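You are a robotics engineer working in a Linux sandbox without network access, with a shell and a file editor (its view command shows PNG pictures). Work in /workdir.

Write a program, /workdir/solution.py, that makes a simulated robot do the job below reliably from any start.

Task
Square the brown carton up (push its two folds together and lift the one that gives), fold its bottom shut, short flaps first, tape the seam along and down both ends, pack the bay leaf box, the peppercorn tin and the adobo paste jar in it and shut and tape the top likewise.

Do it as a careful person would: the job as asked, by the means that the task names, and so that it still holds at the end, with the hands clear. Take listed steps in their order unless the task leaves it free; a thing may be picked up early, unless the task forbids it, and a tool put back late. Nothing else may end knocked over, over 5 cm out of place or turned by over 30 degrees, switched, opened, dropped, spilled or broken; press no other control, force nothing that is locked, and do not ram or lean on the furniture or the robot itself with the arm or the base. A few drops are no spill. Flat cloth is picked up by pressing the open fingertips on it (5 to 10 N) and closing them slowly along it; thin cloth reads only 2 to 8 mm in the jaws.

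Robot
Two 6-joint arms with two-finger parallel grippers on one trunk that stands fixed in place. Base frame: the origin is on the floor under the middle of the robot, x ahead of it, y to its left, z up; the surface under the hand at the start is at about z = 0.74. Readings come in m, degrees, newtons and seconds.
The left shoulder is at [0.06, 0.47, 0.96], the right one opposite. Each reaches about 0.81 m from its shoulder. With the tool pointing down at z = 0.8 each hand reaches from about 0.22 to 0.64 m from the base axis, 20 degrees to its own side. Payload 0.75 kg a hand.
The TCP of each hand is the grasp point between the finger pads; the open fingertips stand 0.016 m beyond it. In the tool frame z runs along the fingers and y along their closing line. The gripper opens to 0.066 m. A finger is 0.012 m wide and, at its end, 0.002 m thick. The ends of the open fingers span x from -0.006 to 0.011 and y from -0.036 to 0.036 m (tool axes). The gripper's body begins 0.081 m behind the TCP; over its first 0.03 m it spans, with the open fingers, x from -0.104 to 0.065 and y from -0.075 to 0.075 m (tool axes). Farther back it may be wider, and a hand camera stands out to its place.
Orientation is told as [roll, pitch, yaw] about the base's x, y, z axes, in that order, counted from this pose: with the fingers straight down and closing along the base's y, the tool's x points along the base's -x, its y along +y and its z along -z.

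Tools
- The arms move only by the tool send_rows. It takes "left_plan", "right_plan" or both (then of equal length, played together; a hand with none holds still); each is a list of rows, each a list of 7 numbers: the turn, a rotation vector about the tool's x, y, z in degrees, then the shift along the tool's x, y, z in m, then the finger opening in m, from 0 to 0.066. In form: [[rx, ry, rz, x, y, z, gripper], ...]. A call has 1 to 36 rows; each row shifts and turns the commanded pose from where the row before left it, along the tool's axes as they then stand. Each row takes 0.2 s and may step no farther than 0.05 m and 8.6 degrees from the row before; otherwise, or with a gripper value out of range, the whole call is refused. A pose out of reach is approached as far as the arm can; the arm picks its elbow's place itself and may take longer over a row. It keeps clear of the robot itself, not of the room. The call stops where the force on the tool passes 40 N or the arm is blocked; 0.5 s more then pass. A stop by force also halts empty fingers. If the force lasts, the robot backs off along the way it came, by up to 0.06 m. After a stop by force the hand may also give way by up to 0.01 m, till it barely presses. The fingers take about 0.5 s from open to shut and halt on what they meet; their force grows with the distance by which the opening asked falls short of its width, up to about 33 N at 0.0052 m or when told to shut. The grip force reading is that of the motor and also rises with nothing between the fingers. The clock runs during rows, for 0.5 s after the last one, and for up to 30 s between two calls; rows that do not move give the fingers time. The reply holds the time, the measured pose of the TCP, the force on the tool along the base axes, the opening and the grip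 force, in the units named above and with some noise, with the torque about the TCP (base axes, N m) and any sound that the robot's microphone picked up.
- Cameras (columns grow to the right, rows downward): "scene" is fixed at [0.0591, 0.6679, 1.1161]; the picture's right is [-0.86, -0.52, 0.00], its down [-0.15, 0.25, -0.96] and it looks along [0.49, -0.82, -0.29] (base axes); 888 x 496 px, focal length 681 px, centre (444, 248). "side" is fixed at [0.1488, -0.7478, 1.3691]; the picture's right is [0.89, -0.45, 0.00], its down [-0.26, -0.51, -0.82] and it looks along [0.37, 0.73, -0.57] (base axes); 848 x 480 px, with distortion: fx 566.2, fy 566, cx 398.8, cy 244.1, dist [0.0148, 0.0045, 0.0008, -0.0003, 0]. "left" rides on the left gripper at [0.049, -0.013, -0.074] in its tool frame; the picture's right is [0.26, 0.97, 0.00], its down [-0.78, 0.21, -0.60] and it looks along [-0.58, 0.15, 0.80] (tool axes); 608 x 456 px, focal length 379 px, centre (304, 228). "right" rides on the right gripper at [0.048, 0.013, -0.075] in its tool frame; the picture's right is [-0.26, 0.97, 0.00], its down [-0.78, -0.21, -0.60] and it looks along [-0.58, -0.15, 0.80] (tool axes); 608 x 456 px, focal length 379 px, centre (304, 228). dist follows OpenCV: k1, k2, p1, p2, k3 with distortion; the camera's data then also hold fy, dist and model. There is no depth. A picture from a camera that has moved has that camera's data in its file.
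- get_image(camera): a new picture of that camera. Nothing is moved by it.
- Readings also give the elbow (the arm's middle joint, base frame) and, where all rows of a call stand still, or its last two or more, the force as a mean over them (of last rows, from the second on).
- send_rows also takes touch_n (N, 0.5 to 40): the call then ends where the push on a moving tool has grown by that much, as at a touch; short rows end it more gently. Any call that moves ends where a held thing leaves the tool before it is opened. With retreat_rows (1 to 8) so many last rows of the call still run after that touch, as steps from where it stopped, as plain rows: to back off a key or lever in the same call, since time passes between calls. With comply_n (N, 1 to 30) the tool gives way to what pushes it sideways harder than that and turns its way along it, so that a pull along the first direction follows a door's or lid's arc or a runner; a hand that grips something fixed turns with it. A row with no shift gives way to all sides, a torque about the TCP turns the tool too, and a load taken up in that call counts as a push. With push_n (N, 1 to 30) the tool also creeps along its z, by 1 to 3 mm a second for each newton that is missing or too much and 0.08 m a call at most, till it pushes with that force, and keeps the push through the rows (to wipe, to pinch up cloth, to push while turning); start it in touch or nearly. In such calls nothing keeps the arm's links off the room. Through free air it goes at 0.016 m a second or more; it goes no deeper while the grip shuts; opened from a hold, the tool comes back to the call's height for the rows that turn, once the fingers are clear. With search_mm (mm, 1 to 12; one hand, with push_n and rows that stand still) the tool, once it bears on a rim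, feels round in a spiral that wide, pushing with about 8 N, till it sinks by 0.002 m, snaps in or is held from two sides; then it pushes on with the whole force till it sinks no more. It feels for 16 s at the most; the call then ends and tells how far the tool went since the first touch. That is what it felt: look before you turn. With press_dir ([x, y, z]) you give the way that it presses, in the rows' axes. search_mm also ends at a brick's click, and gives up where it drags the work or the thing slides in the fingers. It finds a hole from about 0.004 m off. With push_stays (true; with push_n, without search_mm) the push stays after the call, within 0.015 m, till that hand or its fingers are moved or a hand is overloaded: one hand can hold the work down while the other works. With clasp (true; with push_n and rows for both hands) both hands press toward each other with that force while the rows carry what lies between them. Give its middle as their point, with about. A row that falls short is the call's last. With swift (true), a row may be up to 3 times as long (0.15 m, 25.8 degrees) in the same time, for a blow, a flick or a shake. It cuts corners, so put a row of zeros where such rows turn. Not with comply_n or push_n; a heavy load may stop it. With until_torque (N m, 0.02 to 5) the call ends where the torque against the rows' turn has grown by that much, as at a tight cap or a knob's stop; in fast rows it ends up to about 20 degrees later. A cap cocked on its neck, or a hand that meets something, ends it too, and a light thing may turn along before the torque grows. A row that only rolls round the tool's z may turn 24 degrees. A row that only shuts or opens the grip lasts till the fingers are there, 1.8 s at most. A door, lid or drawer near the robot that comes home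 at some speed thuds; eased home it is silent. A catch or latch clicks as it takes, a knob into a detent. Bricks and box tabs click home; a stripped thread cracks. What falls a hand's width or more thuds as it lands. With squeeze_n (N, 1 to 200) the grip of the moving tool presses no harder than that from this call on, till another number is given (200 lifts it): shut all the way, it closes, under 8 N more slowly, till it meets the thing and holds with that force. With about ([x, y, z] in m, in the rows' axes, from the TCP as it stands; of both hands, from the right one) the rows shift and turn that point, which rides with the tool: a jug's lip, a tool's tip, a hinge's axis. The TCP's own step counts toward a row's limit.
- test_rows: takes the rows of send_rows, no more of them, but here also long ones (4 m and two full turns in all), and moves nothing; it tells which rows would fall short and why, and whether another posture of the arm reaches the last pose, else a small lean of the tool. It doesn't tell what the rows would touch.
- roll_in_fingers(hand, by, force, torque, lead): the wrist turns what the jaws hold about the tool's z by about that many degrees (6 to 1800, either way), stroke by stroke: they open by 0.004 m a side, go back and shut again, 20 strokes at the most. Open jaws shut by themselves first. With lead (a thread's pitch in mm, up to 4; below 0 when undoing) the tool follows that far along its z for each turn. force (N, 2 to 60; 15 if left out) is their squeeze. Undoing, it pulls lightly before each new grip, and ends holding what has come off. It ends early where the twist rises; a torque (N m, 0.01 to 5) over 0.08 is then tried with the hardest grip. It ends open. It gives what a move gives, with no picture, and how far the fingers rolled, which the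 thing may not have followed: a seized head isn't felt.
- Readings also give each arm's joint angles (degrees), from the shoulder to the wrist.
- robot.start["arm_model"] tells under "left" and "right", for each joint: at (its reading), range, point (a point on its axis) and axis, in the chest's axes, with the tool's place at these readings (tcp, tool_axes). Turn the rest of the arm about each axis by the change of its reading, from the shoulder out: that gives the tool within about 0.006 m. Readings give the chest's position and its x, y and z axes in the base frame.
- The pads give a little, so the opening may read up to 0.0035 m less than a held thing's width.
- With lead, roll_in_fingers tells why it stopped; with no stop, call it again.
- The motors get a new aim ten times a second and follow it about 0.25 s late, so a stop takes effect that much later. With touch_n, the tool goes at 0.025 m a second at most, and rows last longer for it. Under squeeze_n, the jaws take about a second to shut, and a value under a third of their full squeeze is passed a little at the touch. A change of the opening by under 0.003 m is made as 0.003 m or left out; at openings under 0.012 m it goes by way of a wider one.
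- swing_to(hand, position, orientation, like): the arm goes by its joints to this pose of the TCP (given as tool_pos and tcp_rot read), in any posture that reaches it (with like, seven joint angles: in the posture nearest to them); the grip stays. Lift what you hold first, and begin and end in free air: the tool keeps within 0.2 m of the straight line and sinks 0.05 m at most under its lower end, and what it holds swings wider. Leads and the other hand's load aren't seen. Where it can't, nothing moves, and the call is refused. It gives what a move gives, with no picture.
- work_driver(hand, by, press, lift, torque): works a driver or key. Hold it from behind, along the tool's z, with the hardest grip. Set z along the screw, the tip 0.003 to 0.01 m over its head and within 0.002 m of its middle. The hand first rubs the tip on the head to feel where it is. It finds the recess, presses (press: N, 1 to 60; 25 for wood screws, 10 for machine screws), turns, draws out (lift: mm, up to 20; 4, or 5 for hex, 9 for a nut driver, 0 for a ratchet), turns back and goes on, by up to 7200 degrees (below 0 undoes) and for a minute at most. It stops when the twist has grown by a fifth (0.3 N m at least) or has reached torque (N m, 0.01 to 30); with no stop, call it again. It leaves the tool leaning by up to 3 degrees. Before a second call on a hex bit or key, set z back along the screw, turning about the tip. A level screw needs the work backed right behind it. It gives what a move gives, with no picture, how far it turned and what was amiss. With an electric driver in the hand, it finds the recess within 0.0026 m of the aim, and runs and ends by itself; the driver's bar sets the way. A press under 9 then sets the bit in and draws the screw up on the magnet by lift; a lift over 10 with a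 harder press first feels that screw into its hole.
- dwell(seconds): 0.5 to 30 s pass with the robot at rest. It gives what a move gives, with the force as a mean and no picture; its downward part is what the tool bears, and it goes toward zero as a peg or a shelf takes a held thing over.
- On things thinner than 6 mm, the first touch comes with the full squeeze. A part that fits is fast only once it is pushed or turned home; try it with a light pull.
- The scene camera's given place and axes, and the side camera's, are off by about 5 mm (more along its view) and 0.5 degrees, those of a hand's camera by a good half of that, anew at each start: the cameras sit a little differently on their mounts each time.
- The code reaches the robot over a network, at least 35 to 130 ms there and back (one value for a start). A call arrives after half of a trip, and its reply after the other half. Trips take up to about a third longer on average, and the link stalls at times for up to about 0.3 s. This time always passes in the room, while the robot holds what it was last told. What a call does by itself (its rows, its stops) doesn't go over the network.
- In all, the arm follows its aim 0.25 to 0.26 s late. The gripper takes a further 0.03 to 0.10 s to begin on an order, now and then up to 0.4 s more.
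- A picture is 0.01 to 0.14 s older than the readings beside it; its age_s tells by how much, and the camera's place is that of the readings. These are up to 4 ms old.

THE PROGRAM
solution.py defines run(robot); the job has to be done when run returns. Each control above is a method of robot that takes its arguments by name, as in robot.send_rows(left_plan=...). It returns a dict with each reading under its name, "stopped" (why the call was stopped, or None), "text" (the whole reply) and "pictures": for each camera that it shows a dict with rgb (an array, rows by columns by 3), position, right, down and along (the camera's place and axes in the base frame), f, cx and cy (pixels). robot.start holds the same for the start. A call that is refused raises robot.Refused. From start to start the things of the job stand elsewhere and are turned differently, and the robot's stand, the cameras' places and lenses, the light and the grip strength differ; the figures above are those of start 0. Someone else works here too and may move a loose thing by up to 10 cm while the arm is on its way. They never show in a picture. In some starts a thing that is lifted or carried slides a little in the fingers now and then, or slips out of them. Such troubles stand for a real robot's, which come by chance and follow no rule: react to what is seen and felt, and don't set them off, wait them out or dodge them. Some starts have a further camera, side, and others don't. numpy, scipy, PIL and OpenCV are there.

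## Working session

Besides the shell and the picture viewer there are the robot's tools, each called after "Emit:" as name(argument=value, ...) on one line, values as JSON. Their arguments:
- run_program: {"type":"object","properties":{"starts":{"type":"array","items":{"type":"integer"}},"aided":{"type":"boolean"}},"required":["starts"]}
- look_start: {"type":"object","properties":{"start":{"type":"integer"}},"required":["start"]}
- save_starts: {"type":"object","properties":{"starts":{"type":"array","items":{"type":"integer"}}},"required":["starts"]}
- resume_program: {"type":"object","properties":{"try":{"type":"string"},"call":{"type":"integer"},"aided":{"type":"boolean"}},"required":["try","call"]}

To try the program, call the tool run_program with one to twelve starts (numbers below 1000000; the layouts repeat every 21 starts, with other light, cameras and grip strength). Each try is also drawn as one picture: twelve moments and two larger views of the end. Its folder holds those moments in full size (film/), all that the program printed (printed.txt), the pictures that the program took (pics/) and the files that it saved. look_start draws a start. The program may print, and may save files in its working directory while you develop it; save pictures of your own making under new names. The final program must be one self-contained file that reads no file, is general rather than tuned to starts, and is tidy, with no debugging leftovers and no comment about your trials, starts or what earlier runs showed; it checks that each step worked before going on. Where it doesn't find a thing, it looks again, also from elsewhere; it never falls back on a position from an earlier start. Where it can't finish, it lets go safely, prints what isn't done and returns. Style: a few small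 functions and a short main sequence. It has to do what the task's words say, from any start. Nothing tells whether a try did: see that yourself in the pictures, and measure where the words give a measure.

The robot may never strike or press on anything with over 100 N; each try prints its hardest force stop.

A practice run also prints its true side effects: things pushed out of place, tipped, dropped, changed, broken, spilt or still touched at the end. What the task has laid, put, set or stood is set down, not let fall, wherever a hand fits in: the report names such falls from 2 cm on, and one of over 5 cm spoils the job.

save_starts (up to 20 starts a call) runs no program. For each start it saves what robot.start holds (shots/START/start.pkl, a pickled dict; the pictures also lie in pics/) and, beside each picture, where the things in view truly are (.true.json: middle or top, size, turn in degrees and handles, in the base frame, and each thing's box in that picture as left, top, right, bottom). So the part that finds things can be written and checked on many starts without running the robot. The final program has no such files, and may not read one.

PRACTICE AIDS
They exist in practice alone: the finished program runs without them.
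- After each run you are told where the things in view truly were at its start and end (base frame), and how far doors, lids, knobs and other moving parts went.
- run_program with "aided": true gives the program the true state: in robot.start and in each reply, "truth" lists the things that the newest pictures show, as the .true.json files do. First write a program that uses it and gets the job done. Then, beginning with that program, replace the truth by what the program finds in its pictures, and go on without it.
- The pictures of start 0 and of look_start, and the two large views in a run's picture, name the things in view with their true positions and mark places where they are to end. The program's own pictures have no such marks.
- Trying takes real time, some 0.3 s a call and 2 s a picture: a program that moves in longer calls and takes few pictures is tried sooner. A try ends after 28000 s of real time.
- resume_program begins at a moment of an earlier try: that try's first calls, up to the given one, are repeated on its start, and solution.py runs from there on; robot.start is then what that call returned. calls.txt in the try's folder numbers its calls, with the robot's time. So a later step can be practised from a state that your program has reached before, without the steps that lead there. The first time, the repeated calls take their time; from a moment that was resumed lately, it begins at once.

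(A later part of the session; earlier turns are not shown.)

Emit:
run_program(starts=[341,343,344,345,348,349,350,351,352,353,358,360], aided=true)

```text
start 341: the program ran to its end; ended at 374 s after 238 calls; force stops 0; side effects: bay leaf box was let fall 4 cm into its place; picture: runs/070_start341/film.png
truly, at the start (base frame, m): brown carton middle [0.338, -0.145, 0.742], turned -60.0 degrees; bay leaf box middle [0.334, 0.192, 0.762], turned 59.0 degrees; brown carton inside top [0.3, -0.167, 0.818], turned -60.0 degrees; peppercorn tin middle [0.399, 0.146, 0.764], turned 55.0 degrees; adobo paste jar middle [0.465, 0.1, 0.764], turned 55.0 degrees; pink tray middle [0.399, 0.146, 0.747], turned 55.0 degrees; brown carton back wall middle [0.412, -0.276, 0.751], turned to 178.0 degrees (shut 90.0, open 0.0); brown carton left wall middle [0.321, -0.115, 0.748], turned to 2.0 degrees (shut 90.0, open 0.0); brown carton back bottom flap middle [0.335, -0.319, 0.751], turned to 0.0 degrees (shut 90.0, open 0.0); brown carton front bottom flap middle [0.261, -0.189, 0.742], turned to 0.0 degrees (shut 90.0, open 0.0); brown carton left bottom flap middle [0.247, -0.157, 0.748], turned to 0.0 degrees (shut 90.0, open 0.0); brown carton back top flap middle [0.49, -0.232, 0.751], turned to 0.0 degrees (shut 90.0, open 0.0); brown carton front top flap middle [0.416, -0.101, 0.742], turned to 0.0 degrees (shut 90.0, open 0.0); brown carton left top flap middle [0.395, -0.073, 0.748], turned to 0.0 degrees (shut 90.0, open 0.0); brown carton right wall middle [0.43, -0.306, 0.744], turned to 2.0 degrees (shut 90.0, open 0.0); brown carton right bottom flap middle [0.356, -0.348, 0.744], turned to -0.0 degrees (shut 90.0, open 0.0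)
truly, at the end (base frame, m): brown carton middle [0.372, -0.138, 0.742], turned -94.0 degrees; bay leaf box middle [0.226, 0.068, 0.758], turned 36.0 degrees; brown carton inside top [0.327, -0.135, 0.818], turned -94.0 degrees; peppercorn tin middle [0.399, 0.146, 0.764], turned 55.0 degrees; adobo paste jar middle [0.465, 0.1, 0.764], turned 55.0 degrees; pink tray middle [0.399, 0.146, 0.747], turned 55.0 degrees; brown carton left bottom flap middle [0.29, -0.097, 0.748], turned to 0.0 degrees (shut 90.0, open 0.0); brown carton left wall middle [0.374, -0.103, 0.748], turned to 2.0 degrees (shut 90.0, open 0.0); brown carton front bottom flap middle [0.283, -0.132, 0.742], turned to 0.0 degrees (shut 90.0, open 0.0); brown carton left top flap middle [0.459, -0.109, 0.748], turned to 0.0 degrees (shut 90.0, open 0.0); brown carton front top flap middle [0.461, -0.144, 0.742], turned to 0.0 degrees (shut 90.0, open 0.0)
truly, parts that move: brown carton back wall turns from 90 (shut) to 0 (open) degrees: 178 at the start, 178 to 178 on the way, 178 at the end; brown carton left wall turns from 90 (shut) to 0 (open) degrees: 2 at the start, 2 to 2 on the way, 2 at the end; brown carton back bottom flap turns from 90 (shut) to 0 (open) degrees: 0 at the start, 0 to 0 on the way, 0 at the end; brown carton front bottom flap turns from 90 (shut) to 0 (open) degrees: 0 at the start, 0 to 0 on the way, 0 at the end; brown carton left bottom flap turns from 90 (shut) to 0 (open) degrees: 0 at the start, 0 to 0 on the way, 0 at the end; brown carton back top flap turns from 90 (shut) to 0 (open) degrees: 0 at the start, 0 to 0.4 on the way, 0.4 at the end; brown carton front top flap turns from 90 (shut) to 0 (open) degrees: 0 at the start, 0 to 0 on the way, 0 at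 the end; brown carton left top flap turns from 90 (shut) to 0 (open) degrees: 0 at the start, 0 to 0 on the way, 0 at the end

start 343: the program ran to its end; ended at 342 s after 214 calls; force stops 3, the hardest at 53 N; side effects: none; picture: runs/070_start343/film.png
truly, at the start (base frame, m): brown carton middle [0.499, -0.201, 0.742], turned -119.0 degrees; bay leaf box middle [0.582, 0.125, 0.762], turned -79.0 degrees; brown carton inside top [0.46, -0.179, 0.818], turned -119.0 degrees; peppercorn tin middle [0.502, 0.114, 0.764], turned -83.0 degrees; adobo paste jar middle [0.423, 0.104, 0.764], turned -83.0 degrees; brown carton back wall middle [0.425, -0.331, 0.751], turned to 178.0 degrees (shut 90.0, open 0.0); brown carton back top flap middle [0.502, -0.375, 0.751], turned to 0.0 degrees (shut 90.0, open 0.0); brown carton back bottom flap middle [0.348, -0.288, 0.751], turned to 0.0 degrees (shut 90.0, open 0.0); brown carton right bottom flap middle [0.334, -0.32, 0.744], turned to -0.0 degrees (shut 90.0, open 0.0); brown carton front top flap middle [0.576, -0.245, 0.742], turned to 0.0 degrees (shut 90.0, open 0.0); brown carton left wall middle [0.516, -0.17, 0.748], turned to 2.0 degrees (shut 90.0, open 0.0); brown carton front bottom flap middle [0.422, -0.157, 0.742], turned to 0.0 degrees (shut 90.0, open 0.0); brown carton left top flap middle [0.59, -0.212, 0.748], turned to 0.0 degrees (shut 90.0, open 0.0); brown carton left bottom flap middle [0.442, -0.129, 0.748], turned to 0.0 degrees (shut 90.0, open 0.0); leaflet middle [0.756, -0.272, 0.873], turned -97.0 degrees; red tape gun middle [0.443, -0.616, 0.769], turned 25.0 degrees
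truly, at the end (base frame, m): brown carton middle [0.333, -0.112, 0.742], turned -108.0 degrees; bay leaf box middle [0.582, 0.125, 0.762], turned -79.0 degrees; brown carton inside top [0.29, -0.098, 0.818], turned -108.0 degrees; peppercorn tin middle [0.502, 0.114, 0.764], turned -83.0 degrees; adobo paste jar middle [0.423, 0.104, 0.764], turned -83.0 degrees; brown carton front top flap middle [0.417, -0.139, 0.742], turned to 0.1 degrees (shut 90.0, open 0.0); brown carton left top flap middle [0.424, -0.104, 0.748], turned to 0.2 degrees (shut 90.0, open 0.0); brown carton left wall middle [0.343, -0.078, 0.748], turned to 2.0 degrees (shut 90.0, open 0.0); brown carton front bottom flap middle [0.248, -0.084, 0.742], turned to 0.2 degrees (shut 90.0, open 0.0); brown carton left bottom flap middle [0.263, -0.052, 0.748], turned to 0.0 degrees (shut 90.0, open 0.0); brown carton back wall middle [0.286, -0.254, 0.751], turned to 178.0 degrees (shut 90.0, open 0.0); brown carton back top flap middle [0.371, -0.282, 0.751], turned to 0.3 degrees (shut 90.0, open 0.0); brown carton back bottom flap middle [0.202, -0.227, 0.751], turned to 0.5 degrees (shut 90.0, open 0.0); pink tray middle [0.502, 0.114, 0.747], turned -83.0 degrees; leaflet middle [0.756, -0.272, 0.873], turned -97.0 degrees
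truly, parts that move: brown carton back wall turns from 90 (shut) to 0 (open) degrees: 178 at the start, 178 to 178 on the way, 178 at the end; brown carton back top flap turns from 90 (shut) to 0 (open) degrees: 0 at the start, 0 to 0.3 on the way, 0.3 at the end; brown carton back bottom flap turns from 90 (shut) to 0 (open) degrees: 0 at the start, 0 to 0.5 on the way, 0.5 at the end; brown carton right bottom flap turns from 90 (shut) to 0 (open) degrees: -0 at the start, -0.1 to -0 on the way, -0.1 at the end; brown carton front top flap turns from 90 (shut) to 0 (open) degrees: 0 at the start, 0 to 0.1 on the way, 0.1 at the end; brown carton left wall turns from 90 (shut) to 0 (open) degrees: 2 at the start, 2 to 2 on the way, 2 at the end; brown carton front bottom flap turns from 90 (shut) to 0 (open) degrees: 0 at the start, 0 to 0.2 on the way, 0.2 at the end; brown carton left top flap turns from 90 (shut) to 0 (open) degrees: 0 at the start, 0 to 0.6 on the way, 0.2 at the end

start 344: the program ran to its end; ended at 474 s after 295 calls; force stops 0; side effects: none; picture: runs/070_start344/film.png
truly, at the start (base frame, m): bay leaf box middle [0.371, 0.211, 0.762], turned 16.0 degrees; brown carton inside top [0.4, -0.145, 0.818], turned -90.0 degrees; peppercorn tin middle [0.387, 0.133, 0.764], turned 12.0 degrees; adobo paste jar middle [0.403, 0.055, 0.764], turned 12.0 degrees; brown carton left bottom flap middle [0.36, -0.11, 0.748], turned to 0.0 degrees (shut 90.0, open 0.0); brown carton front bottom flap middle [0.356, -0.145, 0.742], turned to 0.0 degrees (shut 90.0, open 0.0); brown carton back bottom flap middle [0.356, -0.295, 0.751], turned to 0.0 degrees (shut 90.0, open 0.0); brown carton left wall middle [0.445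, -0.11, 0.748], turned to 2.0 degrees (shut 90.0, open 0.0); pink tray middle [0.387, 0.133, 0.747], turned 12.0 degrees; brown carton right bottom flap middle [0.36, -0.33, 0.744], turned to -0.0 degrees (shut 90.0, open 0.0); brown carton back wall middle [0.445, -0.295, 0.751], turned to 178.0 degrees (shut 90.0, open 0.0); brown carton right wall middle [0.445, -0.33, 0.744], turned to 2.0 degrees (shut 90.0, open 0.0); brown carton left top flap middle [0.53, -0.11, 0.748], turned to 0.0 degrees (shut 90.0, open 0.0); brown carton front top flap middle [0.534, -0.145, 0.742], turned to 0.0 degrees (shut 90.0, open 0.0); brown carton back top flap middle [0.534, -0.295, 0.751], turned to 0.0 degrees (shut 90.0, open 0.0); brown carton right top flap middle [0.53, -0.33, 0.744], turned to -0.0 degrees (shut 90.0, open 0.0)
truly, at the end (base frame, m): bay leaf box middle [0.487, -0.153, 0.769], turned -9.0 degrees; brown carton inside top [0.331, -0.19, 0.818], turned -78.0 degrees; peppercorn tin middle [0.489, -0.24, 0.773], turned -94.0 degrees; adobo paste jar middle [0.401, -0.224, 0.773], turned 124.0 degrees; brown carton left top flap middle [0.451, -0.129, 0.748], turned to 0.4 degrees (shut 90.0, open 0.0); brown carton front top flap middle [0.462, -0.162, 0.742], turned to -0.0 degrees (shut 90.0, open 0.0); brown carton left wall middle [0.368, -0.147, 0.748], turned to 2.0 degrees (shut 90.0, open 0.0); brown carton back top flap middle [0.493, -0.309, 0.751], turned to 0.5 degrees (shut 90.0, open 0.0); brown carton back wall middle [0.406, -0.328, 0.751], turned to 178.0 degrees (shut 90.0, open 0.0); brown carton left bottom flap middle [0.285, -0.164, 0.748], turned to 0.0 degrees (shut 90.0, open 0.0); brown carton right top flap middle [0.497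, -0.344, 0.744], turned to -0.1 degrees (shut 90.0, open 0.0); brown carton front bottom flap middle [0.288, -0.199, 0.742], turned to 0.0 degrees (shut 90.0, open 0.0); brown carton right wall middle [0.414, -0.362, 0.744], turned to 2.0 degrees (shut 90.0, open 0.0); leaflet middle [0.735, -0.215, 0.873], turned -90.0 degrees; brown carton back bottom flap middle [0.319, -0.346, 0.751], turned to 0.3 degrees (shut 90.0, open 0.0); brown carton right bottom flap middle [0.33, -0.38, 0.744], turned to -0.0 degrees (shut 90.0, open 0.0)
truly, parts that move: brown carton left bottom flap turns from 90 (shut) to 0 (open) degrees: 0 at the start, 0 to 0 on the way, 0 at the end; brown carton front bottom flap turns from 90 (shut) to 0 (open) degrees: 0 at the start, 0 to 0 on the way, 0 at the end; brown carton back bottom flap turns from 90 (shut) to 0 (open) degrees: 0 at the start, 0 to 0.3 on the way, 0.3 at the end; brown carton left wall turns from 90 (shut) to 0 (open) degrees: 2 at the start, 2 to 2 on the way, 2 at the end; brown carton right bottom flap turns from 90 (shut) to 0 (open) degrees: -0 at the start, -0 to -0 on the way, -0 at the end; brown carton back wall turns from 90 (shut) to 0 (open) degrees: 178 at the start, 178 to 178 on the way, 178 at the end; brown carton right wall turns from 90 (shut) to 0 (open) degrees: 2 at the start, 2 to 2 on the way, 2 at the end; brown carton left top flap turns from 90 (shut) to 0 (open) degrees: 0 at the start, 0 to 0.4 on the way, 0.4 at the end

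start 345: the program ran to its end; ended at 522 s after 308 calls; force stops 0; side effects: none; picture: runs/070_start345/film.png
truly, at the start (base frame, m): brown carton middle [0.45, -0.248, 0.742], turned -82.0 degrees; bay leaf box middle [0.448, 0.02, 0.762], turned 112.0 degrees; brown carton inside top [0.406, -0.254, 0.818], turned -82.0 degrees; peppercorn tin middle [0.524, 0.044, 0.764], turned 108.0 degrees; adobo paste jar middle [0.6, 0.068, 0.764], turned 108.0 degrees; brown carton front bottom flap middle [0.362, -0.259, 0.742], turned to 0.0 degrees (shut 90.0, open 0.0); brown carton left bottom flap middle [0.361, -0.224, 0.748], turned to 0.0 degrees (shut 90.0, open 0.0); brown carton back bottom flap middle [0.382, -0.408, 0.751], turned to 0.0 degrees (shut 90.0, open 0.0); pink tray middle [0.524, 0.044, 0.747], turned 108.0 degrees; brown carton left wall middle [0.446, -0.213, 0.748], turned to 2.0 degrees (shut 90.0, open 0.0); brown carton back wall middle [0.47, -0.396, 0.751], turned to 178.0 degrees (shut 90.0, open 0.0); brown carton right bottom flap middle [0.39, -0.442, 0.744], turned to -0.0 degrees (shut 90.0, open 0.0); brown carton right wall middle [0.474, -0.431, 0.744], turned to 2.0 degrees (shut 90.0, open 0.0); brown carton left top flap middle [0.53, -0.202, 0.748], turned to 0.0 degrees (shut 90.0, open 0.0); brown carton front top flap middle [0.538, -0.236, 0.742], turned to 0.0 degrees (shut 90.0, open 0.0); brown carton back top flap middle [0.558, -0.385, 0.751], turned to 0.0 degrees (shut 90.0, open 0.0)
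truly, at the end (base frame, m): brown carton middle [0.386, -0.206, 0.742], turned -85.0 degrees; bay leaf box middle [0.408, -0.204, 0.769], turned 173.0 degrees; brown carton inside top [0.341, -0.21, 0.818], turned -85.0 degrees; peppercorn tin middle [0.414, -0.29, 0.773], turned 77.0 degrees; adobo paste jar middle [0.325, -0.285, 0.773], turned -111.0 degrees; brown carton left wall middle [0.383, -0.171, 0.748], turned to 2.0 degrees (shut 90.0, open 0.0); brown carton left bottom flap middle [0.298, -0.178, 0.748], turned to 0.0 degrees (shut 90.0, open 0.0); brown carton front bottom flap middle [0.297, -0.214, 0.742], turned to 0.0 degrees (shut 90.0, open 0.0); brown carton back wall middle [0.399, -0.355, 0.751], turned to 178.0 degrees (shut 90.0, open 0.0); brown carton left top flap middle [0.467, -0.163, 0.748], turned to 0.0 degrees (shut 90.0, open 0.0); brown carton front top flap middle [0.474, -0.198, 0.742], turned to 0.0 degrees (shut 90.0, open 0.0); brown carton back bottom flap middle [0.311, -0.363, 0.751], turned to 0.5 degrees (shut 90.0, open 0.0); brown carton back top flap middle [0.488, -0.347, 0.751], turned to 0.0 degrees (shut 90.0, open 0.0); brown carton right wall middle [0.403, -0.39, 0.744], turned to 2.0 degrees (shut 90.0, open 0.0); brown carton right bottom flap middle [0.318, -0.397, 0.744], turned to -0.1 degrees (shut 90.0, open 0.0); brown carton right top flap middle [0.487, -0.382, 0.744], turned to -0.0 degrees (shut 90.0, open 0.0)
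truly, parts that move: brown carton front bottom flap turns from 90 (shut) to 0 (open) degrees: 0 at the start, 0 to 0 on the way, 0 at the end; brown carton left bottom flap turns from 90 (shut) to 0 (open) degrees: 0 at the start, 0 to 0 on the way, 0 at the end; brown carton back bottom flap turns from 90 (shut) to 0 (open) degrees: 0 at the start, 0 to 0.5 on the way, 0.5 at the end; brown carton left wall turns from 90 (shut) to 0 (open) degrees: 2 at the start, 2 to 2 on the way, 2 at the end; brown carton back wall turns from 90 (shut) to 0 (open) degrees: 178 at the start, 178 to 178 on the way, 178 at the end; brown carton right bottom flap turns from 90 (shut) to 0 (open) degrees: -0 at the start, -0.1 to -0 on the way, -0.1 at the end; brown carton right wall turns from 90 (shut) to 0 (open) degrees: 2 at the start, 2 to 2 on the way, 2 at the end; brown carton left top flap turns from 90 (shut) to 0 (open) degrees: 0 at the start, 0 to 0 on the way, 0 at the end

start 348: the program ran to its end; ended at 330 s after 224 calls; force stops 0; side effects: none; picture: runs/070_start348/film.png
truly, at the start (base frame, m): brown carton middle [0.495, -0.234, 0.742], turned -100.0 degrees; bay leaf box middle [0.56, 0.159, 0.762], turned -58.0 degrees; brown carton inside top [0.451, -0.227, 0.818], turned -100.0 degrees; peppercorn tin middle [0.489, 0.121, 0.764], turned -62.0 degrees; adobo paste jar middle [0.419, 0.083, 0.764], turned -62.0 degrees; pink tray middle [0.489, 0.121, 0.747], turned -62.0 degrees; brown carton left bottom flap middle [0.417, -0.186, 0.748], turned to 0.0 degrees (shut 90.0, open 0.0); brown carton front bottom flap middle [0.408, -0.22, 0.742], turned to 0.0 degrees (shut 90.0, open 0.0); brown carton left wall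 middle [0.501, -0.2, 0.748], turned to 2.0 degrees (shut 90.0, open 0.0); brown carton back bottom flap middle [0.383, -0.367, 0.751], turned to 0.0 degrees (shut 90.0, open 0.0); brown carton right bottom flap middle [0.381, -0.403, 0.744], turned to -0.0 degrees (shut 90.0, open 0.0); brown carton back wall middle [0.47, -0.382, 0.751], turned to 178.0 degrees (shut 90.0, open 0.0); brown carton left top flap middle [0.585, -0.214, 0.748], turned to 0.0 degrees (shut 90.0, open 0.0); brown carton front top flap middle [0.583, -0.249, 0.742], turned to 0.0 degrees (shut 90.0, open 0.0); brown carton right wall middle [0.464, -0.417, 0.744], turned to 2.0 degrees (shut 90.0, open 0.0); brown carton back top flap middle [0.558, -0.397, 0.751], turned to 0.0 degrees (shut 90.0, open 0.0)
truly, at the end (base frame, m): brown carton middle [0.405, -0.154, 0.742], turned -107.0 degrees; bay leaf box middle [0.56, 0.159, 0.762], turned -58.0 degrees; brown carton inside top [0.363, -0.141, 0.818], turned -107.0 degrees; peppercorn tin middle [0.489, 0.121, 0.764], turned -62.0 degrees; adobo paste jar middle [0.419, 0.083, 0.764], turned -62.0 degrees; brown carton back bottom flap middle [0.277, -0.271, 0.751], turned to 0.0 degrees (shut 90.0, open 0.0); brown carton right bottom flap middle [0.27, -0.306, 0.744], turned to -0.0 degrees (shut 90.0, open 0.0); brown carton right wall middle [0.351, -0.331, 0.744], turned to 2.0 degrees (shut 90.0, open 0.0); brown carton back wall middle [0.362, -0.297, 0.751], turned to 178.0 degrees (shut 90.0, open 0.0); brown carton front bottom flap middle [0.32, -0.128, 0.742], turned to 0.0 degrees (shut 90.0, open 0.0); brown carton right top flap middle [0.433, -0.355, 0.744], turned to -0.0 degrees (shut 90.0, open 0.0); brown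 carton back top flap middle [0.447, -0.323, 0.751], turned to 0.0 degrees (shut 90.0, open 0.0); brown carton left bottom flap middle [0.334, -0.095, 0.748], turned to 0.0 degrees (shut 90.0, open 0.0); brown carton left wall middle [0.416, -0.12, 0.748], turned to 2.0 degrees (shut 90.0, open 0.0); brown carton front top flap middle [0.49, -0.179, 0.742], turned to 0.0 degrees (shut 90.0, open 0.0); brown carton left top flap middle [0.497, -0.145, 0.748], turned to 0.0 degrees (shut 90.0, open 0.0)
truly, parts that move: brown carton left bottom flap turns from 90 (shut) to 0 (open) degrees: 0 at the start, 0 to 0 on the way, 0 at the end; brown carton front bottom flap turns from 90 (shut) to 0 (open) degrees: 0 at the start, 0 to 0 on the way, 0 at the end; brown carton left wall turns from 90 (shut) to 0 (open) degrees: 2 at the start, 2 to 2 on the way, 2 at the end; brown carton back bottom flap turns from 90 (shut) to 0 (open) degrees: 0 at the start, 0 to 0 on the way, 0 at the end; brown carton right bottom flap turns from 90 (shut) to 0 (open) degrees: -0 at the start, -0 to -0 on the way, -0 at the end; brown carton back wall turns from 90 (shut) to 0 (open) degrees: 178 at the start, 178 to 178 on the way, 178 at the end; brown carton left top flap turns from 90 (shut) to 0 (open) degrees: 0 at the start, 0 to 0 on the way, 0 at the end; brown carton front top flap turns from 90 (shut) to 0 (open) degrees: 0 at the start, 0 to 0 on the way, 0 at the end

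start 349: the program ran to its end; ended at 521 s after 306 calls; force stops 0; side effects: none; picture: runs/070_start349/film.png
truly, at the start (base frame, m): brown carton middle [0.495, -0.145, 0.742], turned -90.0 degrees; bay leaf box middle [0.533, 0.188, 0.762], turned -1.0 degrees; brown carton inside top [0.45, -0.145, 0.818], turned -90.0 degrees; peppercorn tin middle [0.526, 0.108, 0.764], turned -5.0 degrees; adobo paste jar middle [0.519, 0.028, 0.764], turned -5.0 degrees; brown carton back bottom flap middle [0.406, -0.295, 0.751], turned to 0.0 degrees (shut 90.0, open 0.0); brown carton front bottom flap middle [0.406, -0.145, 0.742], turned to 0.0 degrees (shut 90.0, open 0.0); brown carton left bottom flap middle [0.41, -0.11, 0.748], turned to 0.0 degrees (shut 90.0, open 0.0); brown carton right bottom flap middle [0.41, -0.33, 0.744], turned to -0.0 degrees (shut 90.0, open 0.0); brown carton back wall middle [0.495, -0.295, 0.751], turned to 178.0 degrees (shut 90.0, open 0.0); brown carton left wall middle [0.495, -0.11, 0.748], turned to 2.0 degrees (shut 90.0, open 0.0); brown carton right wall middle [0.495, -0.33, 0.744], turned to 2.0 degrees (shut 90.0, open 0.0); brown carton back top flap middle [0.584, -0.295, 0.751], turned to 0.0 degrees (shut 90.0, open 0.0); brown carton front top flap middle [0.584, -0.145, 0.742], turned to 0.0 degrees (shut 90.0, open 0.0); brown carton left top flap middle [0.58, -0.11, 0.748], turned to 0.0 degrees (shut 90.0, open 0.0); brown carton right top flap middle [0.58, -0.33, 0.744], turned to -0.0 degrees (shut 90.0, open 0.0)
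truly, at the end (base frame, m): brown carton middle [0.386, -0.138, 0.742], turned -95.0 degrees; bay leaf box middle [0.441, -0.151, 0.769], turned -7.0 degrees; brown carton inside top [0.342, -0.134, 0.818], turned -95.0 degrees; peppercorn tin middle [0.444, -0.242, 0.773], turned -42.0 degrees; adobo paste jar middle [0.359, -0.229, 0.773], turned 144.0 degrees; brown carton left wall middle [0.39, -0.103, 0.748], turned to 2.0 degrees (shut 90.0, open 0.0); brown carton back wall middle [0.372, -0.287, 0.751], turned to 178.0 degrees (shut 90.0, open 0.0); brown carton left top flap middle [0.474, -0.111, 0.748], turned to 0.2 degrees (shut 90.0, open 0.0); brown carton front top flap middle [0.475, -0.147, 0.742], turned to 0.0 degrees (shut 90.0, open 0.0); brown carton back top flap middle [0.46, -0.296, 0.751], turned to 0.3 degrees (shut 90.0, open 0.0); brown carton left bottom flap middle [0.305, -0.095, 0.748], turned to 0.0 degrees (shut 90.0, open 0.0); brown carton front bottom flap middle [0.298, -0.13, 0.742], turned to 0.0 degrees (shut 90.0, open 0.0); brown carton back bottom flap middle [0.283, -0.279, 0.751], turned to 0.0 degrees (shut 90.0, open 0.0); brown carton right wall middle [0.369, -0.323, 0.744], turned to 2.0 degrees (shut 90.0, open 0.0); brown carton right top flap middle [0.453, -0.331, 0.744], turned to -0.0 degrees (shut 90.0, open 0.0); brown carton right bottom flap middle [0.284, -0.314, 0.744], turned to -0.0 degrees (shut 90.0, open 0.0)
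truly, parts that move: brown carton back bottom flap turns from 90 (shut) to 0 (open) degrees: 0 at the start, 0 to 0 on the way, 0 at the end; brown carton front bottom flap turns from 90 (shut) to 0 (open) degrees: 0 at the start, 0 to 0 on the way, 0 at the end; brown carton left bottom flap turns from 90 (shut) to 0 (open) degrees: 0 at the start, 0 to 0 on the way, 0 at the end; brown carton right bottom flap turns from 90 (shut) to 0 (open) degrees: -0 at the start, -0 to -0 on the way, -0 at the end; brown carton back wall turns from 90 (shut) to 0 (open) degrees: 178 at the start, 178 to 178 on the way, 178 at the end; brown carton left wall turns from 90 (shut) to 0 (open) degrees: 2 at the start, 2 to 2 on the way, 2 at the end; brown carton right wall turns from 90 (shut) to 0 (open) degrees: 2 at the start, 2 to 2 on the way, 2 at the end; brown carton back top flap turns from 90 (shut) to 0 (open) degrees: 0 at the start, 0 to 0.3 on the way, 0.3 at the end

start 350: the program ran to its end; ended at 443 s after 262 calls; force stops 0; side effects: none; picture: runs/070_start350/film.png
truly, at the start (base frame, m): brown carton middle [0.414, -0.201, 0.742], turned -69.0 degrees; bay leaf box middle [0.304, 0.048, 0.762], turned 105.0 degrees; brown carton inside top [0.372, -0.217, 0.818], turned -69.0 degrees; peppercorn tin middle [0.382, 0.063, 0.764], turned 101.0 degrees; adobo paste jar middle [0.461, 0.078, 0.764], turned 101.0 degrees; brown carton back wall middle [0.468, -0.341, 0.751], turned to 178.0 degrees (shut 90.0, open 0.0); brown carton back bottom flap middle [0.385, -0.373, 0.751], turned to 0.0 degrees (shut 90.0, open 0.0); brown carton left wall middle [0.401, -0.168, 0.748], turned to 2.0 degrees (shut 90.0, open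 0.0); brown carton front bottom flap middle [0.331, -0.233, 0.742], turned to 0.0 degrees (shut 90.0, open 0.0); brown carton right wall middle [0.48, -0.374, 0.744], turned to 2.0 degrees (shut 90.0, open 0.0); brown carton left bottom flap middle [0.322, -0.199, 0.748], turned to 0.0 degrees (shut 90.0, open 0.0); brown carton back top flap middle [0.551, -0.309, 0.751], turned to 0.0 degrees (shut 90.0, open 0.0); brown carton right bottom flap middle [0.401, -0.404, 0.744], turned to -0.0 degrees (shut 90.0, open 0.0); brown carton front top flap middle [0.497, -0.169, 0.742], turned to 0.0 degrees (shut 90.0, open 0.0); brown carton left top flap middle [0.48, -0.138, 0.748], turned to 0.0 degrees (shut 90.0, open 0.0); brown carton right top flap middle [0.56, -0.343, 0.744], turned to -0.0 degrees (shut 90.0, open 0.0)
truly, at the end (base frame, m): brown carton middle [0.387, -0.209, 0.742], turned -88.0 degrees; bay leaf box middle [0.474, -0.193, 0.769], turned -5.0 degrees; brown carton inside top [0.343, -0.21, 0.818], turned -88.0 degrees; peppercorn tin middle [0.477, -0.281, 0.773], turned 34.0 degrees; adobo paste jar middle [0.395, -0.269, 0.773], turned -114.0 degrees; brown carton left top flap middle [0.471, -0.171, 0.748], turned to 0.4 degrees (shut 90.0, open 0.0); brown carton left wall middle [0.386, -0.174, 0.748], turned to 2.0 degrees (shut 90.0, open 0.0); brown carton front top flap middle [0.476, -0.206, 0.742], turned to 0.0 degrees (shut 90.0, open 0.0); brown carton back top flap middle [0.481, -0.355, 0.751], turned to 0.5 degrees (shut 90.0, open 0.0); brown carton back wall middle [0.392, -0.358, 0.751], turned to 178.0 degrees (shut 90.0, open 0.0); brown carton left bottom flap middle [0.301, -0.176, 0.748], turned to 0.0 degrees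 (shut 90.0, open 0.0); brown carton front bottom flap middle [0.298, -0.212, 0.742], turned to 0.0 degrees (shut 90.0, open 0.0); brown carton right top flap middle [0.478, -0.391, 0.744], turned to -0.1 degrees (shut 90.0, open 0.0); brown carton right wall middle [0.394, -0.394, 0.744], turned to 2.0 degrees (shut 90.0, open 0.0); brown carton back bottom flap middle [0.304, -0.361, 0.751], turned to 0.0 degrees (shut 90.0, open 0.0); leaflet middle [0.723, -0.139, 0.873], turned -83.0 degrees
truly, parts that move: brown carton back wall turns from 90 (shut) to 0 (open) degrees: 178 at the start, 178 to 178 on the way, 178 at the end; brown carton back bottom flap turns from 90 (shut) to 0 (open) degrees: 0 at the start, 0 to 0 on the way, 0 at the end; brown carton left wall turns from 90 (shut) to 0 (open) degrees: 2 at the start, 2 to 2 on the way, 2 at the end; brown carton front bottom flap turns from 90 (shut) to 0 (open) degrees: 0 at the start, 0 to 0 on the way, 0 at the end; brown carton right wall turns from 90 (shut) to 0 (open) degrees: 2 at the start, 2 to 2 on the way, 2 at the end; brown carton left bottom flap turns from 90 (shut) to 0 (open) degrees: 0 at the start, 0 to 0 on the way, 0 at the end; brown carton back top flap turns from 90 (shut) to 0 (open) degrees: 0 at the start, 0 to 0.5 on the way, 0.5 at the end; brown carton right bottom flap turns from 90 (shut) to 0 (open) degrees: -0 at the start, -0 to -0 on the way, -0 at the end

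start 351: the program ran to its end; ended at 302 s after 176 calls; force stops 0; side effects: none; picture: runs/070_start351/film.png
truly, at the start (base frame, m): brown carton middle [0.464, -0.248, 0.742], turned -87.0 degrees; bay leaf box middle [0.511, 0.006, 0.762], turned -178.0 degrees; brown carton inside top [0.42, -0.25, 0.818], turned -87.0 degrees; peppercorn tin middle [0.515, 0.086, 0.764], turned 178.0 degrees; adobo paste jar middle [0.518, 0.166, 0.764], turned 178.0 degrees; brown carton left wall middle [0.462, -0.213, 0.748], turned to 2.0 degrees (shut 90.0, open 0.0); brown carton front bottom flap middle [0.376, -0.252, 0.742], turned to 0.0 degrees (shut 90.0, open 0.0); brown carton back wall middle [0.472, -0.397, 0.751], turned to 178.0 degrees (shut 90.0, open 0.0); brown carton left bottom flap middle [0.378, -0.217, 0.748], turned to 0.0 degrees (shut 90.0, open 0.0); brown carton back bottom flap middle [0.383, -0.402, 0.751], turned to 0.0 degrees (shut 90.0, open 0.0); brown carton front top flap middle [0.553, -0.243, 0.742], turned to 0.0 degrees (shut 90.0, open 0.0); brown carton left top flap middle [0.547, -0.208, 0.748], turned to 0.0 degrees (shut 90.0, open 0.0); brown carton back top flap middle [0.561, -0.393, 0.751], turned to 0.0 degrees (shut 90.0, open 0.0); brown carton right wall middle [0.474, -0.433, 0.744], turned to 2.0 degrees (shut 90.0, open 0.0); brown carton right bottom flap middle [0.389, -0.437, 0.744], turned to -0.0 degrees (shut 90.0, open 0.0); brown carton right top flap middle [0.559, -0.428, 0.744], turned to -0.0 degrees (shut 90.0, open 0.0)
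truly, at the end (base frame, m): brown carton middle [0.392, -0.165, 0.742], turned -92.0 degrees; bay leaf box middle [0.511, 0.006, 0.762], turned -178.0 degrees; brown carton inside top [0.347, -0.163, 0.818], turned -92.0 degrees; peppercorn tin middle [0.515, 0.086, 0.764], turned 178.0 degrees; adobo paste jar middle [0.518, 0.166, 0.764], turned 178.0 degrees; pink tray middle [0.515, 0.086, 0.747], turned 178.0 degrees; brown carton left top flap middle [0.478, -0.133, 0.748], turned to 0.0 degrees (shut 90.0, open 0.0); brown carton left wall middle [0.393, -0.13, 0.748], turned to 2.0 degrees (shut 90.0, open 0.0); brown carton front top flap middle [0.48, -0.168, 0.742], turned to 0.0 degrees (shut 90.0, open 0.0); brown carton left bottom flap middle [0.308, -0.126, 0.748], turned to 0.0 degrees (shut 90.0, open 0.0); brown carton front bottom flap middle [0.303, -0.161, 0.742], turned to 0.0 degrees (shut 90.0, open 0.0); brown carton back top flap middle [0.475, -0.318, 0.751], turned to 0.0 degrees (shut 90.0, open 0.0); brown carton back wall middle [0.386, -0.314, 0.751], turned to 178.0 degrees (shut 90.0, open 0.0); leaflet middle [0.74, -0.25, 0.873], turned -88.0 degrees; brown carton right top flap middle [0.469, -0.353, 0.744], turned to -0.0 degrees (shut 90.0, open 0.0); brown carton back bottom flap middle [0.297, -0.311, 0.751], turned to 0.0 degrees (shut 90.0, open 0.0)
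truly, parts that move: brown carton left wall turns from 90 (shut) to 0 (open) degrees: 2 at the start, 2 to 2 on the way, 2 at the end; brown carton front bottom flap turns from 90 (shut) to 0 (open) degrees: 0 at the start, 0 to 0 on the way, 0 at the end; brown carton back wall turns from 90 (shut) to 0 (open) degrees: 178 at the start, 178 to 178 on the way, 178 at the end; brown carton left bottom flap turns from 90 (shut) to 0 (open) degrees: 0 at the start, 0 to 0 on the way, 0 at the end; brown carton back bottom flap turns from 90 (shut) to 0 (open) degrees: 0 at the start, 0 to 0 on the way, 0 at the end; brown carton front top flap turns from 90 (shut) to 0 (open) degrees: 0 at the start, 0 to 0 on the way, 0 at the end; brown carton left top flap turns from 90 (shut) to 0 (open) degrees: 0 at the start, 0 to 0 on the way, 0 at the end; brown carton back top flap turns from 90 (shut) to 0 (open) degrees: 0 at the start, 0 to 0 on the way, 0 at the end

start 352: the program ran to its end; ended at 518 s after 333 calls; force stops 2, the hardest at 63 N; side effects: peppercorn tin was let fall 3 cm into its place; picture: runs/070_start352/film.png
truly, at the start (base frame, m): brown carton middle [0.332, -0.168, 0.742], turned -100.0 degrees; bay leaf box middle [0.492, 0.083, 0.762], turned -115.0 degrees; brown carton inside top [0.288, -0.16, 0.818], turned -100.0 degrees; peppercorn tin middle [0.422, 0.122, 0.764], turned -119.0 degrees; adobo paste jar middle [0.352, 0.161, 0.764], turned -119.0 degrees; brown carton back top flap middle [0.393, -0.331, 0.751], turned to 0.0 degrees (shut 90.0, open 0.0); leaflet middle [0.622, -0.264, 0.873], turned -80.0 degrees; brown carton back wall middle [0.305, -0.316, 0.751], turned to 178.0 degrees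 (shut 90.0, open 0.0); brown carton front top flap middle [0.419, -0.184, 0.742], turned to 0.0 degrees (shut 90.0, open 0.0); brown carton left top flap middle [0.421, -0.148, 0.748], turned to 0.0 degrees (shut 90.0, open 0.0); brown carton left wall middle [0.338, -0.133, 0.748], turned to 2.0 degrees (shut 90.0, open 0.0); brown carton back bottom flap middle [0.218, -0.3, 0.751], turned to 0.0 degrees (shut 90.0, open 0.0); brown carton front bottom flap middle [0.244, -0.152, 0.742], turned to 0.0 degrees (shut 90.0, open 0.0); pink tray middle [0.422, 0.122, 0.747], turned -119.0 degrees; brown carton left bottom flap middle [0.254, -0.118, 0.748], turned to 0.0 degrees (shut 90.0, open 0.0); red tape gun middle [0.331, -0.597, 0.769], turned 9.0 degrees
truly, at the end (base frame, m): brown carton middle [0.35, -0.158, 0.742], turned -99.0 degrees; bay leaf box middle [0.406, -0.158, 0.769], turned -13.0 degrees; brown carton inside top [0.306, -0.151, 0.818], turned -99.0 degrees; peppercorn tin middle [0.215, 0.062, 0.761], turned -38.0 degrees; adobo paste jar middle [0.356, 0.163, 0.764], turned -117.0 degrees; pink tray middle [0.427, 0.121, 0.747], turned -118.0 degrees; brown carton left bottom flap middle [0.272, -0.109, 0.748], turned to 0.0 degrees (shut 90.0, open 0.0); brown carton left wall middle [0.356, -0.123, 0.748], turned to 2.0 degrees (shut 90.0, open 0.0); brown carton front bottom flap middle [0.262, -0.143, 0.742], turned to 0.1 degrees (shut 90.0, open 0.0); brown carton left top flap middle [0.44, -0.137, 0.748], turned to 0.4 degrees (shut 90.0, open 0.0)
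truly, parts that move: brown carton back top flap turns from 90 (shut) to 0 (open) degrees: 0 at the start, 0 to 0 on the way, -0 at the end; brown carton back wall turns from 90 (shut) to 0 (open) degrees: 178 at the start, 178 to 178 on the way, 178 at the end; brown carton front top flap turns from 90 (shut) to 0 (open) degrees: 0 at the start, 0 to 0.1 on the way, -0 at the end; brown carton left top flap turns from 90 (shut) to 0 (open) degrees: 0 at the start, 0 to 0.4 on the way, 0.4 at the end; brown carton left wall turns from 90 (shut) to 0 (open) degrees: 2 at the start, 2 to 2 on the way, 2 at the end; brown carton back bottom flap turns from 90 (shut) to 0 (open) degrees: 0 at the start, 0 to 0 on the way, 0 at the end; brown carton front bottom flap turns from 90 (shut) to 0 (open) degrees: 0 at the start, 0 to 0.1 on the way, 0.1 at the end; brown carton left bottom flap turns from 90 (shut) to 0 (open) degrees: 0 at the start, 0 to 0 on the way, 0 at the end

start 353: the program ran to its end; ended at 470 s after 289 calls; force stops 1, the hardest at 54 N; side effects: parcel tray was pushed out of place; picture: runs/070_start353/film.png
truly, at the start (base frame, m): brown carton middle [0.327, -0.218, 0.742], turned -91.0 degrees; bay leaf box middle [0.367, 0.028, 0.762], turned -171.0 degrees; brown carton inside top [0.283, -0.217, 0.818], turned -91.0 degrees; peppercorn tin middle [0.36, 0.108, 0.764], turned -175.0 degrees; adobo paste jar middle [0.353, 0.187, 0.764], turned -175.0 degrees; brown carton left wall middle [0.328, -0.183, 0.748], turned to 2.0 degrees (shut 90.0, open 0.0); brown carton left top flap middle [0.413, -0.185, 0.748], turned to 0.0 degrees (shut 90.0, open 0.0); brown carton front top flap middle [0.416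, -0.22, 0.742], turned to 0.0 degrees (shut 90.0, open 0.0); brown carton left bottom flap middle [0.243, -0.181, 0.748], turned to 0.0 degrees (shut 90.0, open 0.0); pink tray middle [0.36, 0.108, 0.747], turned -175.0 degrees; brown carton front bottom flap middle [0.238, -0.216, 0.742], turned to 0.0 degrees (shut 90.0, open 0.0); brown carton back wall middle [0.324, -0.368, 0.751], turned to 178.0 degrees (shut 90.0, open 0.0); brown carton back top flap middle [0.413, -0.37, 0.751], turned to 0.0 degrees (shut 90.0, open 0.0); brown carton back bottom flap middle [0.235, -0.366, 0.751], turned to 0.0 degrees (shut 90.0, open 0.0); brown carton right wall middle [0.323, -0.403, 0.744], turned to 2.0 degrees (shut 90.0, open 0.0); brown carton right top flap middle [0.408, -0.405, 0.744], turned to -0.0 degrees (shut 90.0, open 0.0)
truly, at the end (base frame, m): brown carton middle [0.407, -0.197, 0.742], turned -96.0 degrees; bay leaf box middle [0.506, -0.221, 0.769], turned -168.0 degrees; brown carton inside top [0.363, -0.192, 0.819], turned -96.0 degrees; peppercorn tin middle [0.49, -0.277, 0.773], turned 115.0 degrees; adobo paste jar middle [0.254, -0.03, 0.761], turned -169.0 degrees; brown carton left bottom flap middle [0.327, -0.153, 0.748], turned to 0.0 degrees (shut 90.0, open 0.0); brown carton front bottom flap middle [0.319, -0.187, 0.742], turned to 0.0 degrees (shut 90.0, open 0.0); brown carton left wall middle [0.411, -0.162, 0.748], turned to 2.0 degrees (shut 90.0, open 0.0); pink tray middle [0.343, 0.178, 0.747], turned -162.0 degrees; brown carton left top flap middle [0.496, -0.171, 0.748], turned to 0.4 degrees (shut 90.0, open 0.0); brown carton front top flap middle [0.496, -0.206, 0.742], turned to 0.0 degrees (shut 90.0, open 0.0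); brown carton back bottom flap middle [0.303, -0.336, 0.751], turned to 0.0 degrees (shut 90.0, open 0.0); brown carton back wall middle [0.391, -0.346, 0.751], turned to 178.0 degrees (shut 90.0, open 0.0); brown carton right bottom flap middle [0.303, -0.371, 0.744], turned to -0.0 degrees (shut 90.0, open 0.0); brown carton right wall middle [0.388, -0.381, 0.744], turned to 2.0 degrees (shut 90.0, open 0.0); brown carton back top flap middle [0.48, -0.355, 0.751], turned to 0.5 degrees (shut 90.0, open 0.0)
truly, parts that move: brown carton left wall turns from 90 (shut) to 0 (open) degrees: 2 at the start, 2 to 2 on the way, 2 at the end; brown carton left top flap turns from 90 (shut) to 0 (open) degrees: 0 at the start, 0 to 0.4 on the way, 0.4 at the end; brown carton front top flap turns from 90 (shut) to 0 (open) degrees: 0 at the start, 0 to 0 on the way, 0 at the end; brown carton left bottom flap turns from 90 (shut) to 0 (open) degrees: 0 at the start, 0 to 0 on the way, 0 at the end; brown carton front bottom flap turns from 90 (shut) to 0 (open) degrees: 0 at the start, 0 to 0 on the way, 0 at the end; brown carton back wall turns from 90 (shut) to 0 (open) degrees: 178 at the start, 178 to 178 on the way, 178 at the end; brown carton back top flap turns from 90 (shut) to 0 (open) degrees: 0 at the start, 0 to 0.5 on the way, 0.5 at the end; brown carton back bottom flap turns from 90 (shut) to 0 (open) degrees: 0 at the start, 0 to 0 on the way, 0 at the end

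start 358: the program ran to its end; ended at 479 s after 263 calls; force stops 0; side effects: none; picture: runs/070_start358/film.png
truly, at the start (base frame, m): brown carton middle [0.482, -0.207, 0.742], turned -95.0 degrees; bay leaf box middle [0.541, 0.039, 0.762], turned -163.0 degrees; brown carton inside top [0.438, -0.203, 0.818], turned -95.0 degrees; peppercorn tin middle [0.523, 0.117, 0.764], turned -167.0 degrees; adobo paste jar middle [0.506, 0.196, 0.764], turned -167.0 degrees; brown carton left bottom flap middle [0.401, -0.164, 0.748], turned to 0.0 degrees (shut 90.0, open 0.0); brown carton front bottom flap middle [0.394, -0.199, 0.742], turned to 0.0 degrees (shut 90.0, open 0.0); pink tray middle [0.523, 0.117, 0.747], turned -167.0 degrees; brown carton back bottom flap middle [0.38, -0.348, 0.751], turned to 0.0 degrees (shut 90.0, open 0.0); brown carton left wall middle [0.485, -0.172, 0.748], turned to 2.0 degrees (shut 90.0, open 0.0); brown carton back wall middle [0.469, -0.356, 0.751], turned to 178.0 degrees (shut 90.0, open 0.0); brown carton right bottom flap middle [0.381, -0.383, 0.744], turned to -0.0 degrees (shut 90.0, open 0.0); brown carton right wall middle [0.465, -0.391, 0.744], turned to 2.0 degrees (shut 90.0, open 0.0); brown carton left top flap middle [0.57, -0.179, 0.748], turned to 0.0 degrees (shut 90.0, open 0.0); brown carton front top flap middle [0.571, -0.215, 0.742], turned to 0.0 degrees (shut 90.0, open 0.0); brown carton back top flap middle [0.557, -0.364, 0.751], turned to 0.0 degrees (shut 90.0, open 0.0)
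truly, at the end (base frame, m): brown carton middle [0.41, -0.149, 0.742], turned -99.0 degrees; bay leaf box middle [0.448, -0.16, 0.769], turned -7.0 degrees; brown carton inside top [0.366, -0.141, 0.818], turned -99.0 degrees; peppercorn tin middle [0.449, -0.252, 0.773], turned 154.0 degrees; adobo paste jar middle [0.358, -0.237, 0.773], turned -32.0 degrees; brown carton left wall middle [0.416, -0.114, 0.748], turned to 2.0 degrees (shut 90.0, open 0.0); brown carton back wall middle [0.385, -0.297, 0.751], turned to 178.0 degrees (shut 90.0, open 0.0); brown carton left top flap middle [0.5, -0.128, 0.748], turned to 0.0 degrees (shut 90.0, open 0.0); brown carton front top flap middle [0.498, -0.163, 0.742], turned to 0.0 degrees (shut 90.0, open 0.0); brown carton left bottom flap middle [0.332, -0.1, 0.748], turned to 0.0 degrees (shut 90.0, open 0.0); brown carton front bottom flap middle [0.322, -0.134, 0.742], turned to 0.0 degrees (shut 90.0, open 0.0); brown carton back top flap middle [0.473, -0.311, 0.751], turned to 0.1 degrees (shut 90.0, open 0.0); brown carton back bottom flap middle [0.298, -0.282, 0.751], turned to 0.0 degrees (shut 90.0, open 0.0); brown carton right wall middle [0.38, -0.331, 0.744], turned to 2.0 degrees (shut 90.0, open 0.0); brown carton right top flap middle [0.463, -0.345, 0.744], turned to -0.0 degrees (shut 90.0, open 0.0); brown carton right bottom flap middle [0.296, -0.317, 0.744], turned to -0.0 degrees (shut 90.0, open 0.0)
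truly, parts that move: brown carton left bottom flap turns from 90 (shut) to 0 (open) degrees: 0 at the start, 0 to 0 on the way, 0 at the end; brown carton front bottom flap turns from 90 (shut) to 0 (open) degrees: 0 at the start, 0 to 0 on the way, 0 at the end; brown carton back bottom flap turns from 90 (shut) to 0 (open) degrees: 0 at the start, 0 to 0 on the way, 0 at the end; brown carton left wall turns from 90 (shut) to 0 (open) degrees: 2 at the start, 2 to 2 on the way, 2 at the end; brown carton back wall turns from 90 (shut) to 0 (open) degrees: 178 at the start, 178 to 178 on the way, 178 at the end; brown carton right bottom flap turns from 90 (shut) to 0 (open) degrees: -0 at the start, -0 to -0 on the way, -0 at the end; brown carton right wall turns from 90 (shut) to 0 (open) degrees: 2 at the start, 2 to 2 on the way, 2 at the end; brown carton left top flap turns from 90 (shut) to 0 (open) degrees: 0 at the start, 0 to 0 on the way, 0 at the end

start 360: the program ran to its end; ended at 522 s after 299 calls; force stops 1, the hardest at 40 N; side effects: none; picture: runs/070_start360/film.png
truly, at the start (base frame, m): brown carton middle [0.424, -0.28, 0.742], turned -86.0 degrees; bay leaf box middle [0.567, 0.053, 0.762], turned -121.0 degrees; brown carton inside top [0.38, -0.282, 0.818], turned -86.0 degrees; peppercorn tin middle [0.501, 0.098, 0.764], turned -125.0 degrees; adobo paste jar middle [0.435, 0.144, 0.764], turned -125.0 degrees; brown carton left wall middle [0.422, -0.245, 0.748], turned to 2.0 degrees (shut 90.0, open 0.0); brown carton front bottom flap middle [0.336, -0.285, 0.742], turned to 0.0 degrees (shut 90.0, open 0.0); brown carton left bottom flap middle [0.337, -0.25, 0.748], turned to 0.0 degrees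 (shut 90.0, open 0.0); brown carton back wall middle [0.433, -0.429, 0.751], turned to 178.0 degrees (shut 90.0, open 0.0); brown carton back bottom flap middle [0.345, -0.435, 0.751], turned to 0.0 degrees (shut 90.0, open 0.0); brown carton left top flap middle [0.507, -0.239, 0.748], turned to 0.0 degrees (shut 90.0, open 0.0); brown carton front top flap middle [0.513, -0.274, 0.742], turned to 0.0 degrees (shut 90.0, open 0.0); brown carton right wall middle [0.436, -0.465, 0.744], turned to 2.0 degrees (shut 90.0, open 0.0); brown carton right bottom flap middle [0.351, -0.47, 0.744], turned to -0.0 degrees (shut 90.0, open 0.0); brown carton back top flap middle [0.522, -0.424, 0.751], turned to 0.0 degrees (shut 90.0, open 0.0); leaflet middle [0.703, -0.275, 0.873], turned -91.0 degrees
truly, at the end (base frame, m): bay leaf box middle [0.433, -0.166, 0.771], turned 170.0 degrees; brown carton inside top [0.34, -0.135, 0.818], turned -87.0 degrees; peppercorn tin middle [0.438, -0.256, 0.773], turned -161.0 degrees; adobo paste jar middle [0.349, -0.245, 0.773], turned 20.0 degrees; brown carton back wall middle [0.393, -0.282, 0.751], turned to 178.0 degrees (shut 90.0, open 0.0); brown carton left wall middle [0.383, -0.098, 0.748], turned to 2.0 degrees (shut 90.0, open 0.0); brown carton back top flap middle [0.482, -0.277, 0.751], turned to 0.5 degrees (shut 90.0, open 0.0); brown carton front top flap middle [0.473, -0.127, 0.742], turned to 0.0 degrees (shut 90.0, open 0.0); brown carton back bottom flap middle [0.305, -0.287, 0.751], turned to 0.0 degrees (shut 90.0, open 0.0); brown carton right wall middle [0.395, -0.318, 0.744], turned to 2.0 degrees (shut 90.0, open 0.0); brown carton left top flap middle [0.467, -0.093, 0.748], turned to 0.0 degrees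 (shut 90.0, open 0.0); brown carton front bottom flap middle [0.296, -0.138, 0.742], turned to 0.0 degrees (shut 90.0, open 0.0); brown carton left bottom flap middle [0.298, -0.102, 0.748], turned to 0.0 degrees (shut 90.0, open 0.0); brown carton right bottom flap middle [0.31, -0.322, 0.744], turned to -0.0 degrees (shut 90.0, open 0.0); leaflet middle [0.703, -0.275, 0.873], turned -91.0 degrees; pink tray middle [0.51, 0.09, 0.747], turned -123.0 degrees
truly, parts that move: brown carton left wall turns from 90 (shut) to 0 (open) degrees: 2 at the start, 2 to 2 on the way, 2 at the end; brown carton front bottom flap turns from 90 (shut) to 0 (open) degrees: 0 at the start, 0 to 0 on the way, 0 at the end; brown carton left bottom flap turns from 90 (shut) to 0 (open) degrees: 0 at the start, 0 to 0 on the way, 0 at the end; brown carton back wall turns from 90 (shut) to 0 (open) degrees: 178 at the start, 178 to 178 on the way, 178 at the end; brown carton back bottom flap turns from 90 (shut) to 0 (open) degrees: 0 at the start, 0 to 0 on the way, 0 at the end; brown carton left top flap turns from 90 (shut) to 0 (open) degrees: 0 at the start, 0 to 0 on the way, 0 at the end; brown carton front top flap turns from 90 (shut) to 0 (open) degrees: 0 at the start, 0 to 0 on the way, 0 at the end; brown carton right wall turns from 90 (shut) to 0 (open) degrees: 2 at the start, 2 to 2 on the way, 2 at the end
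```

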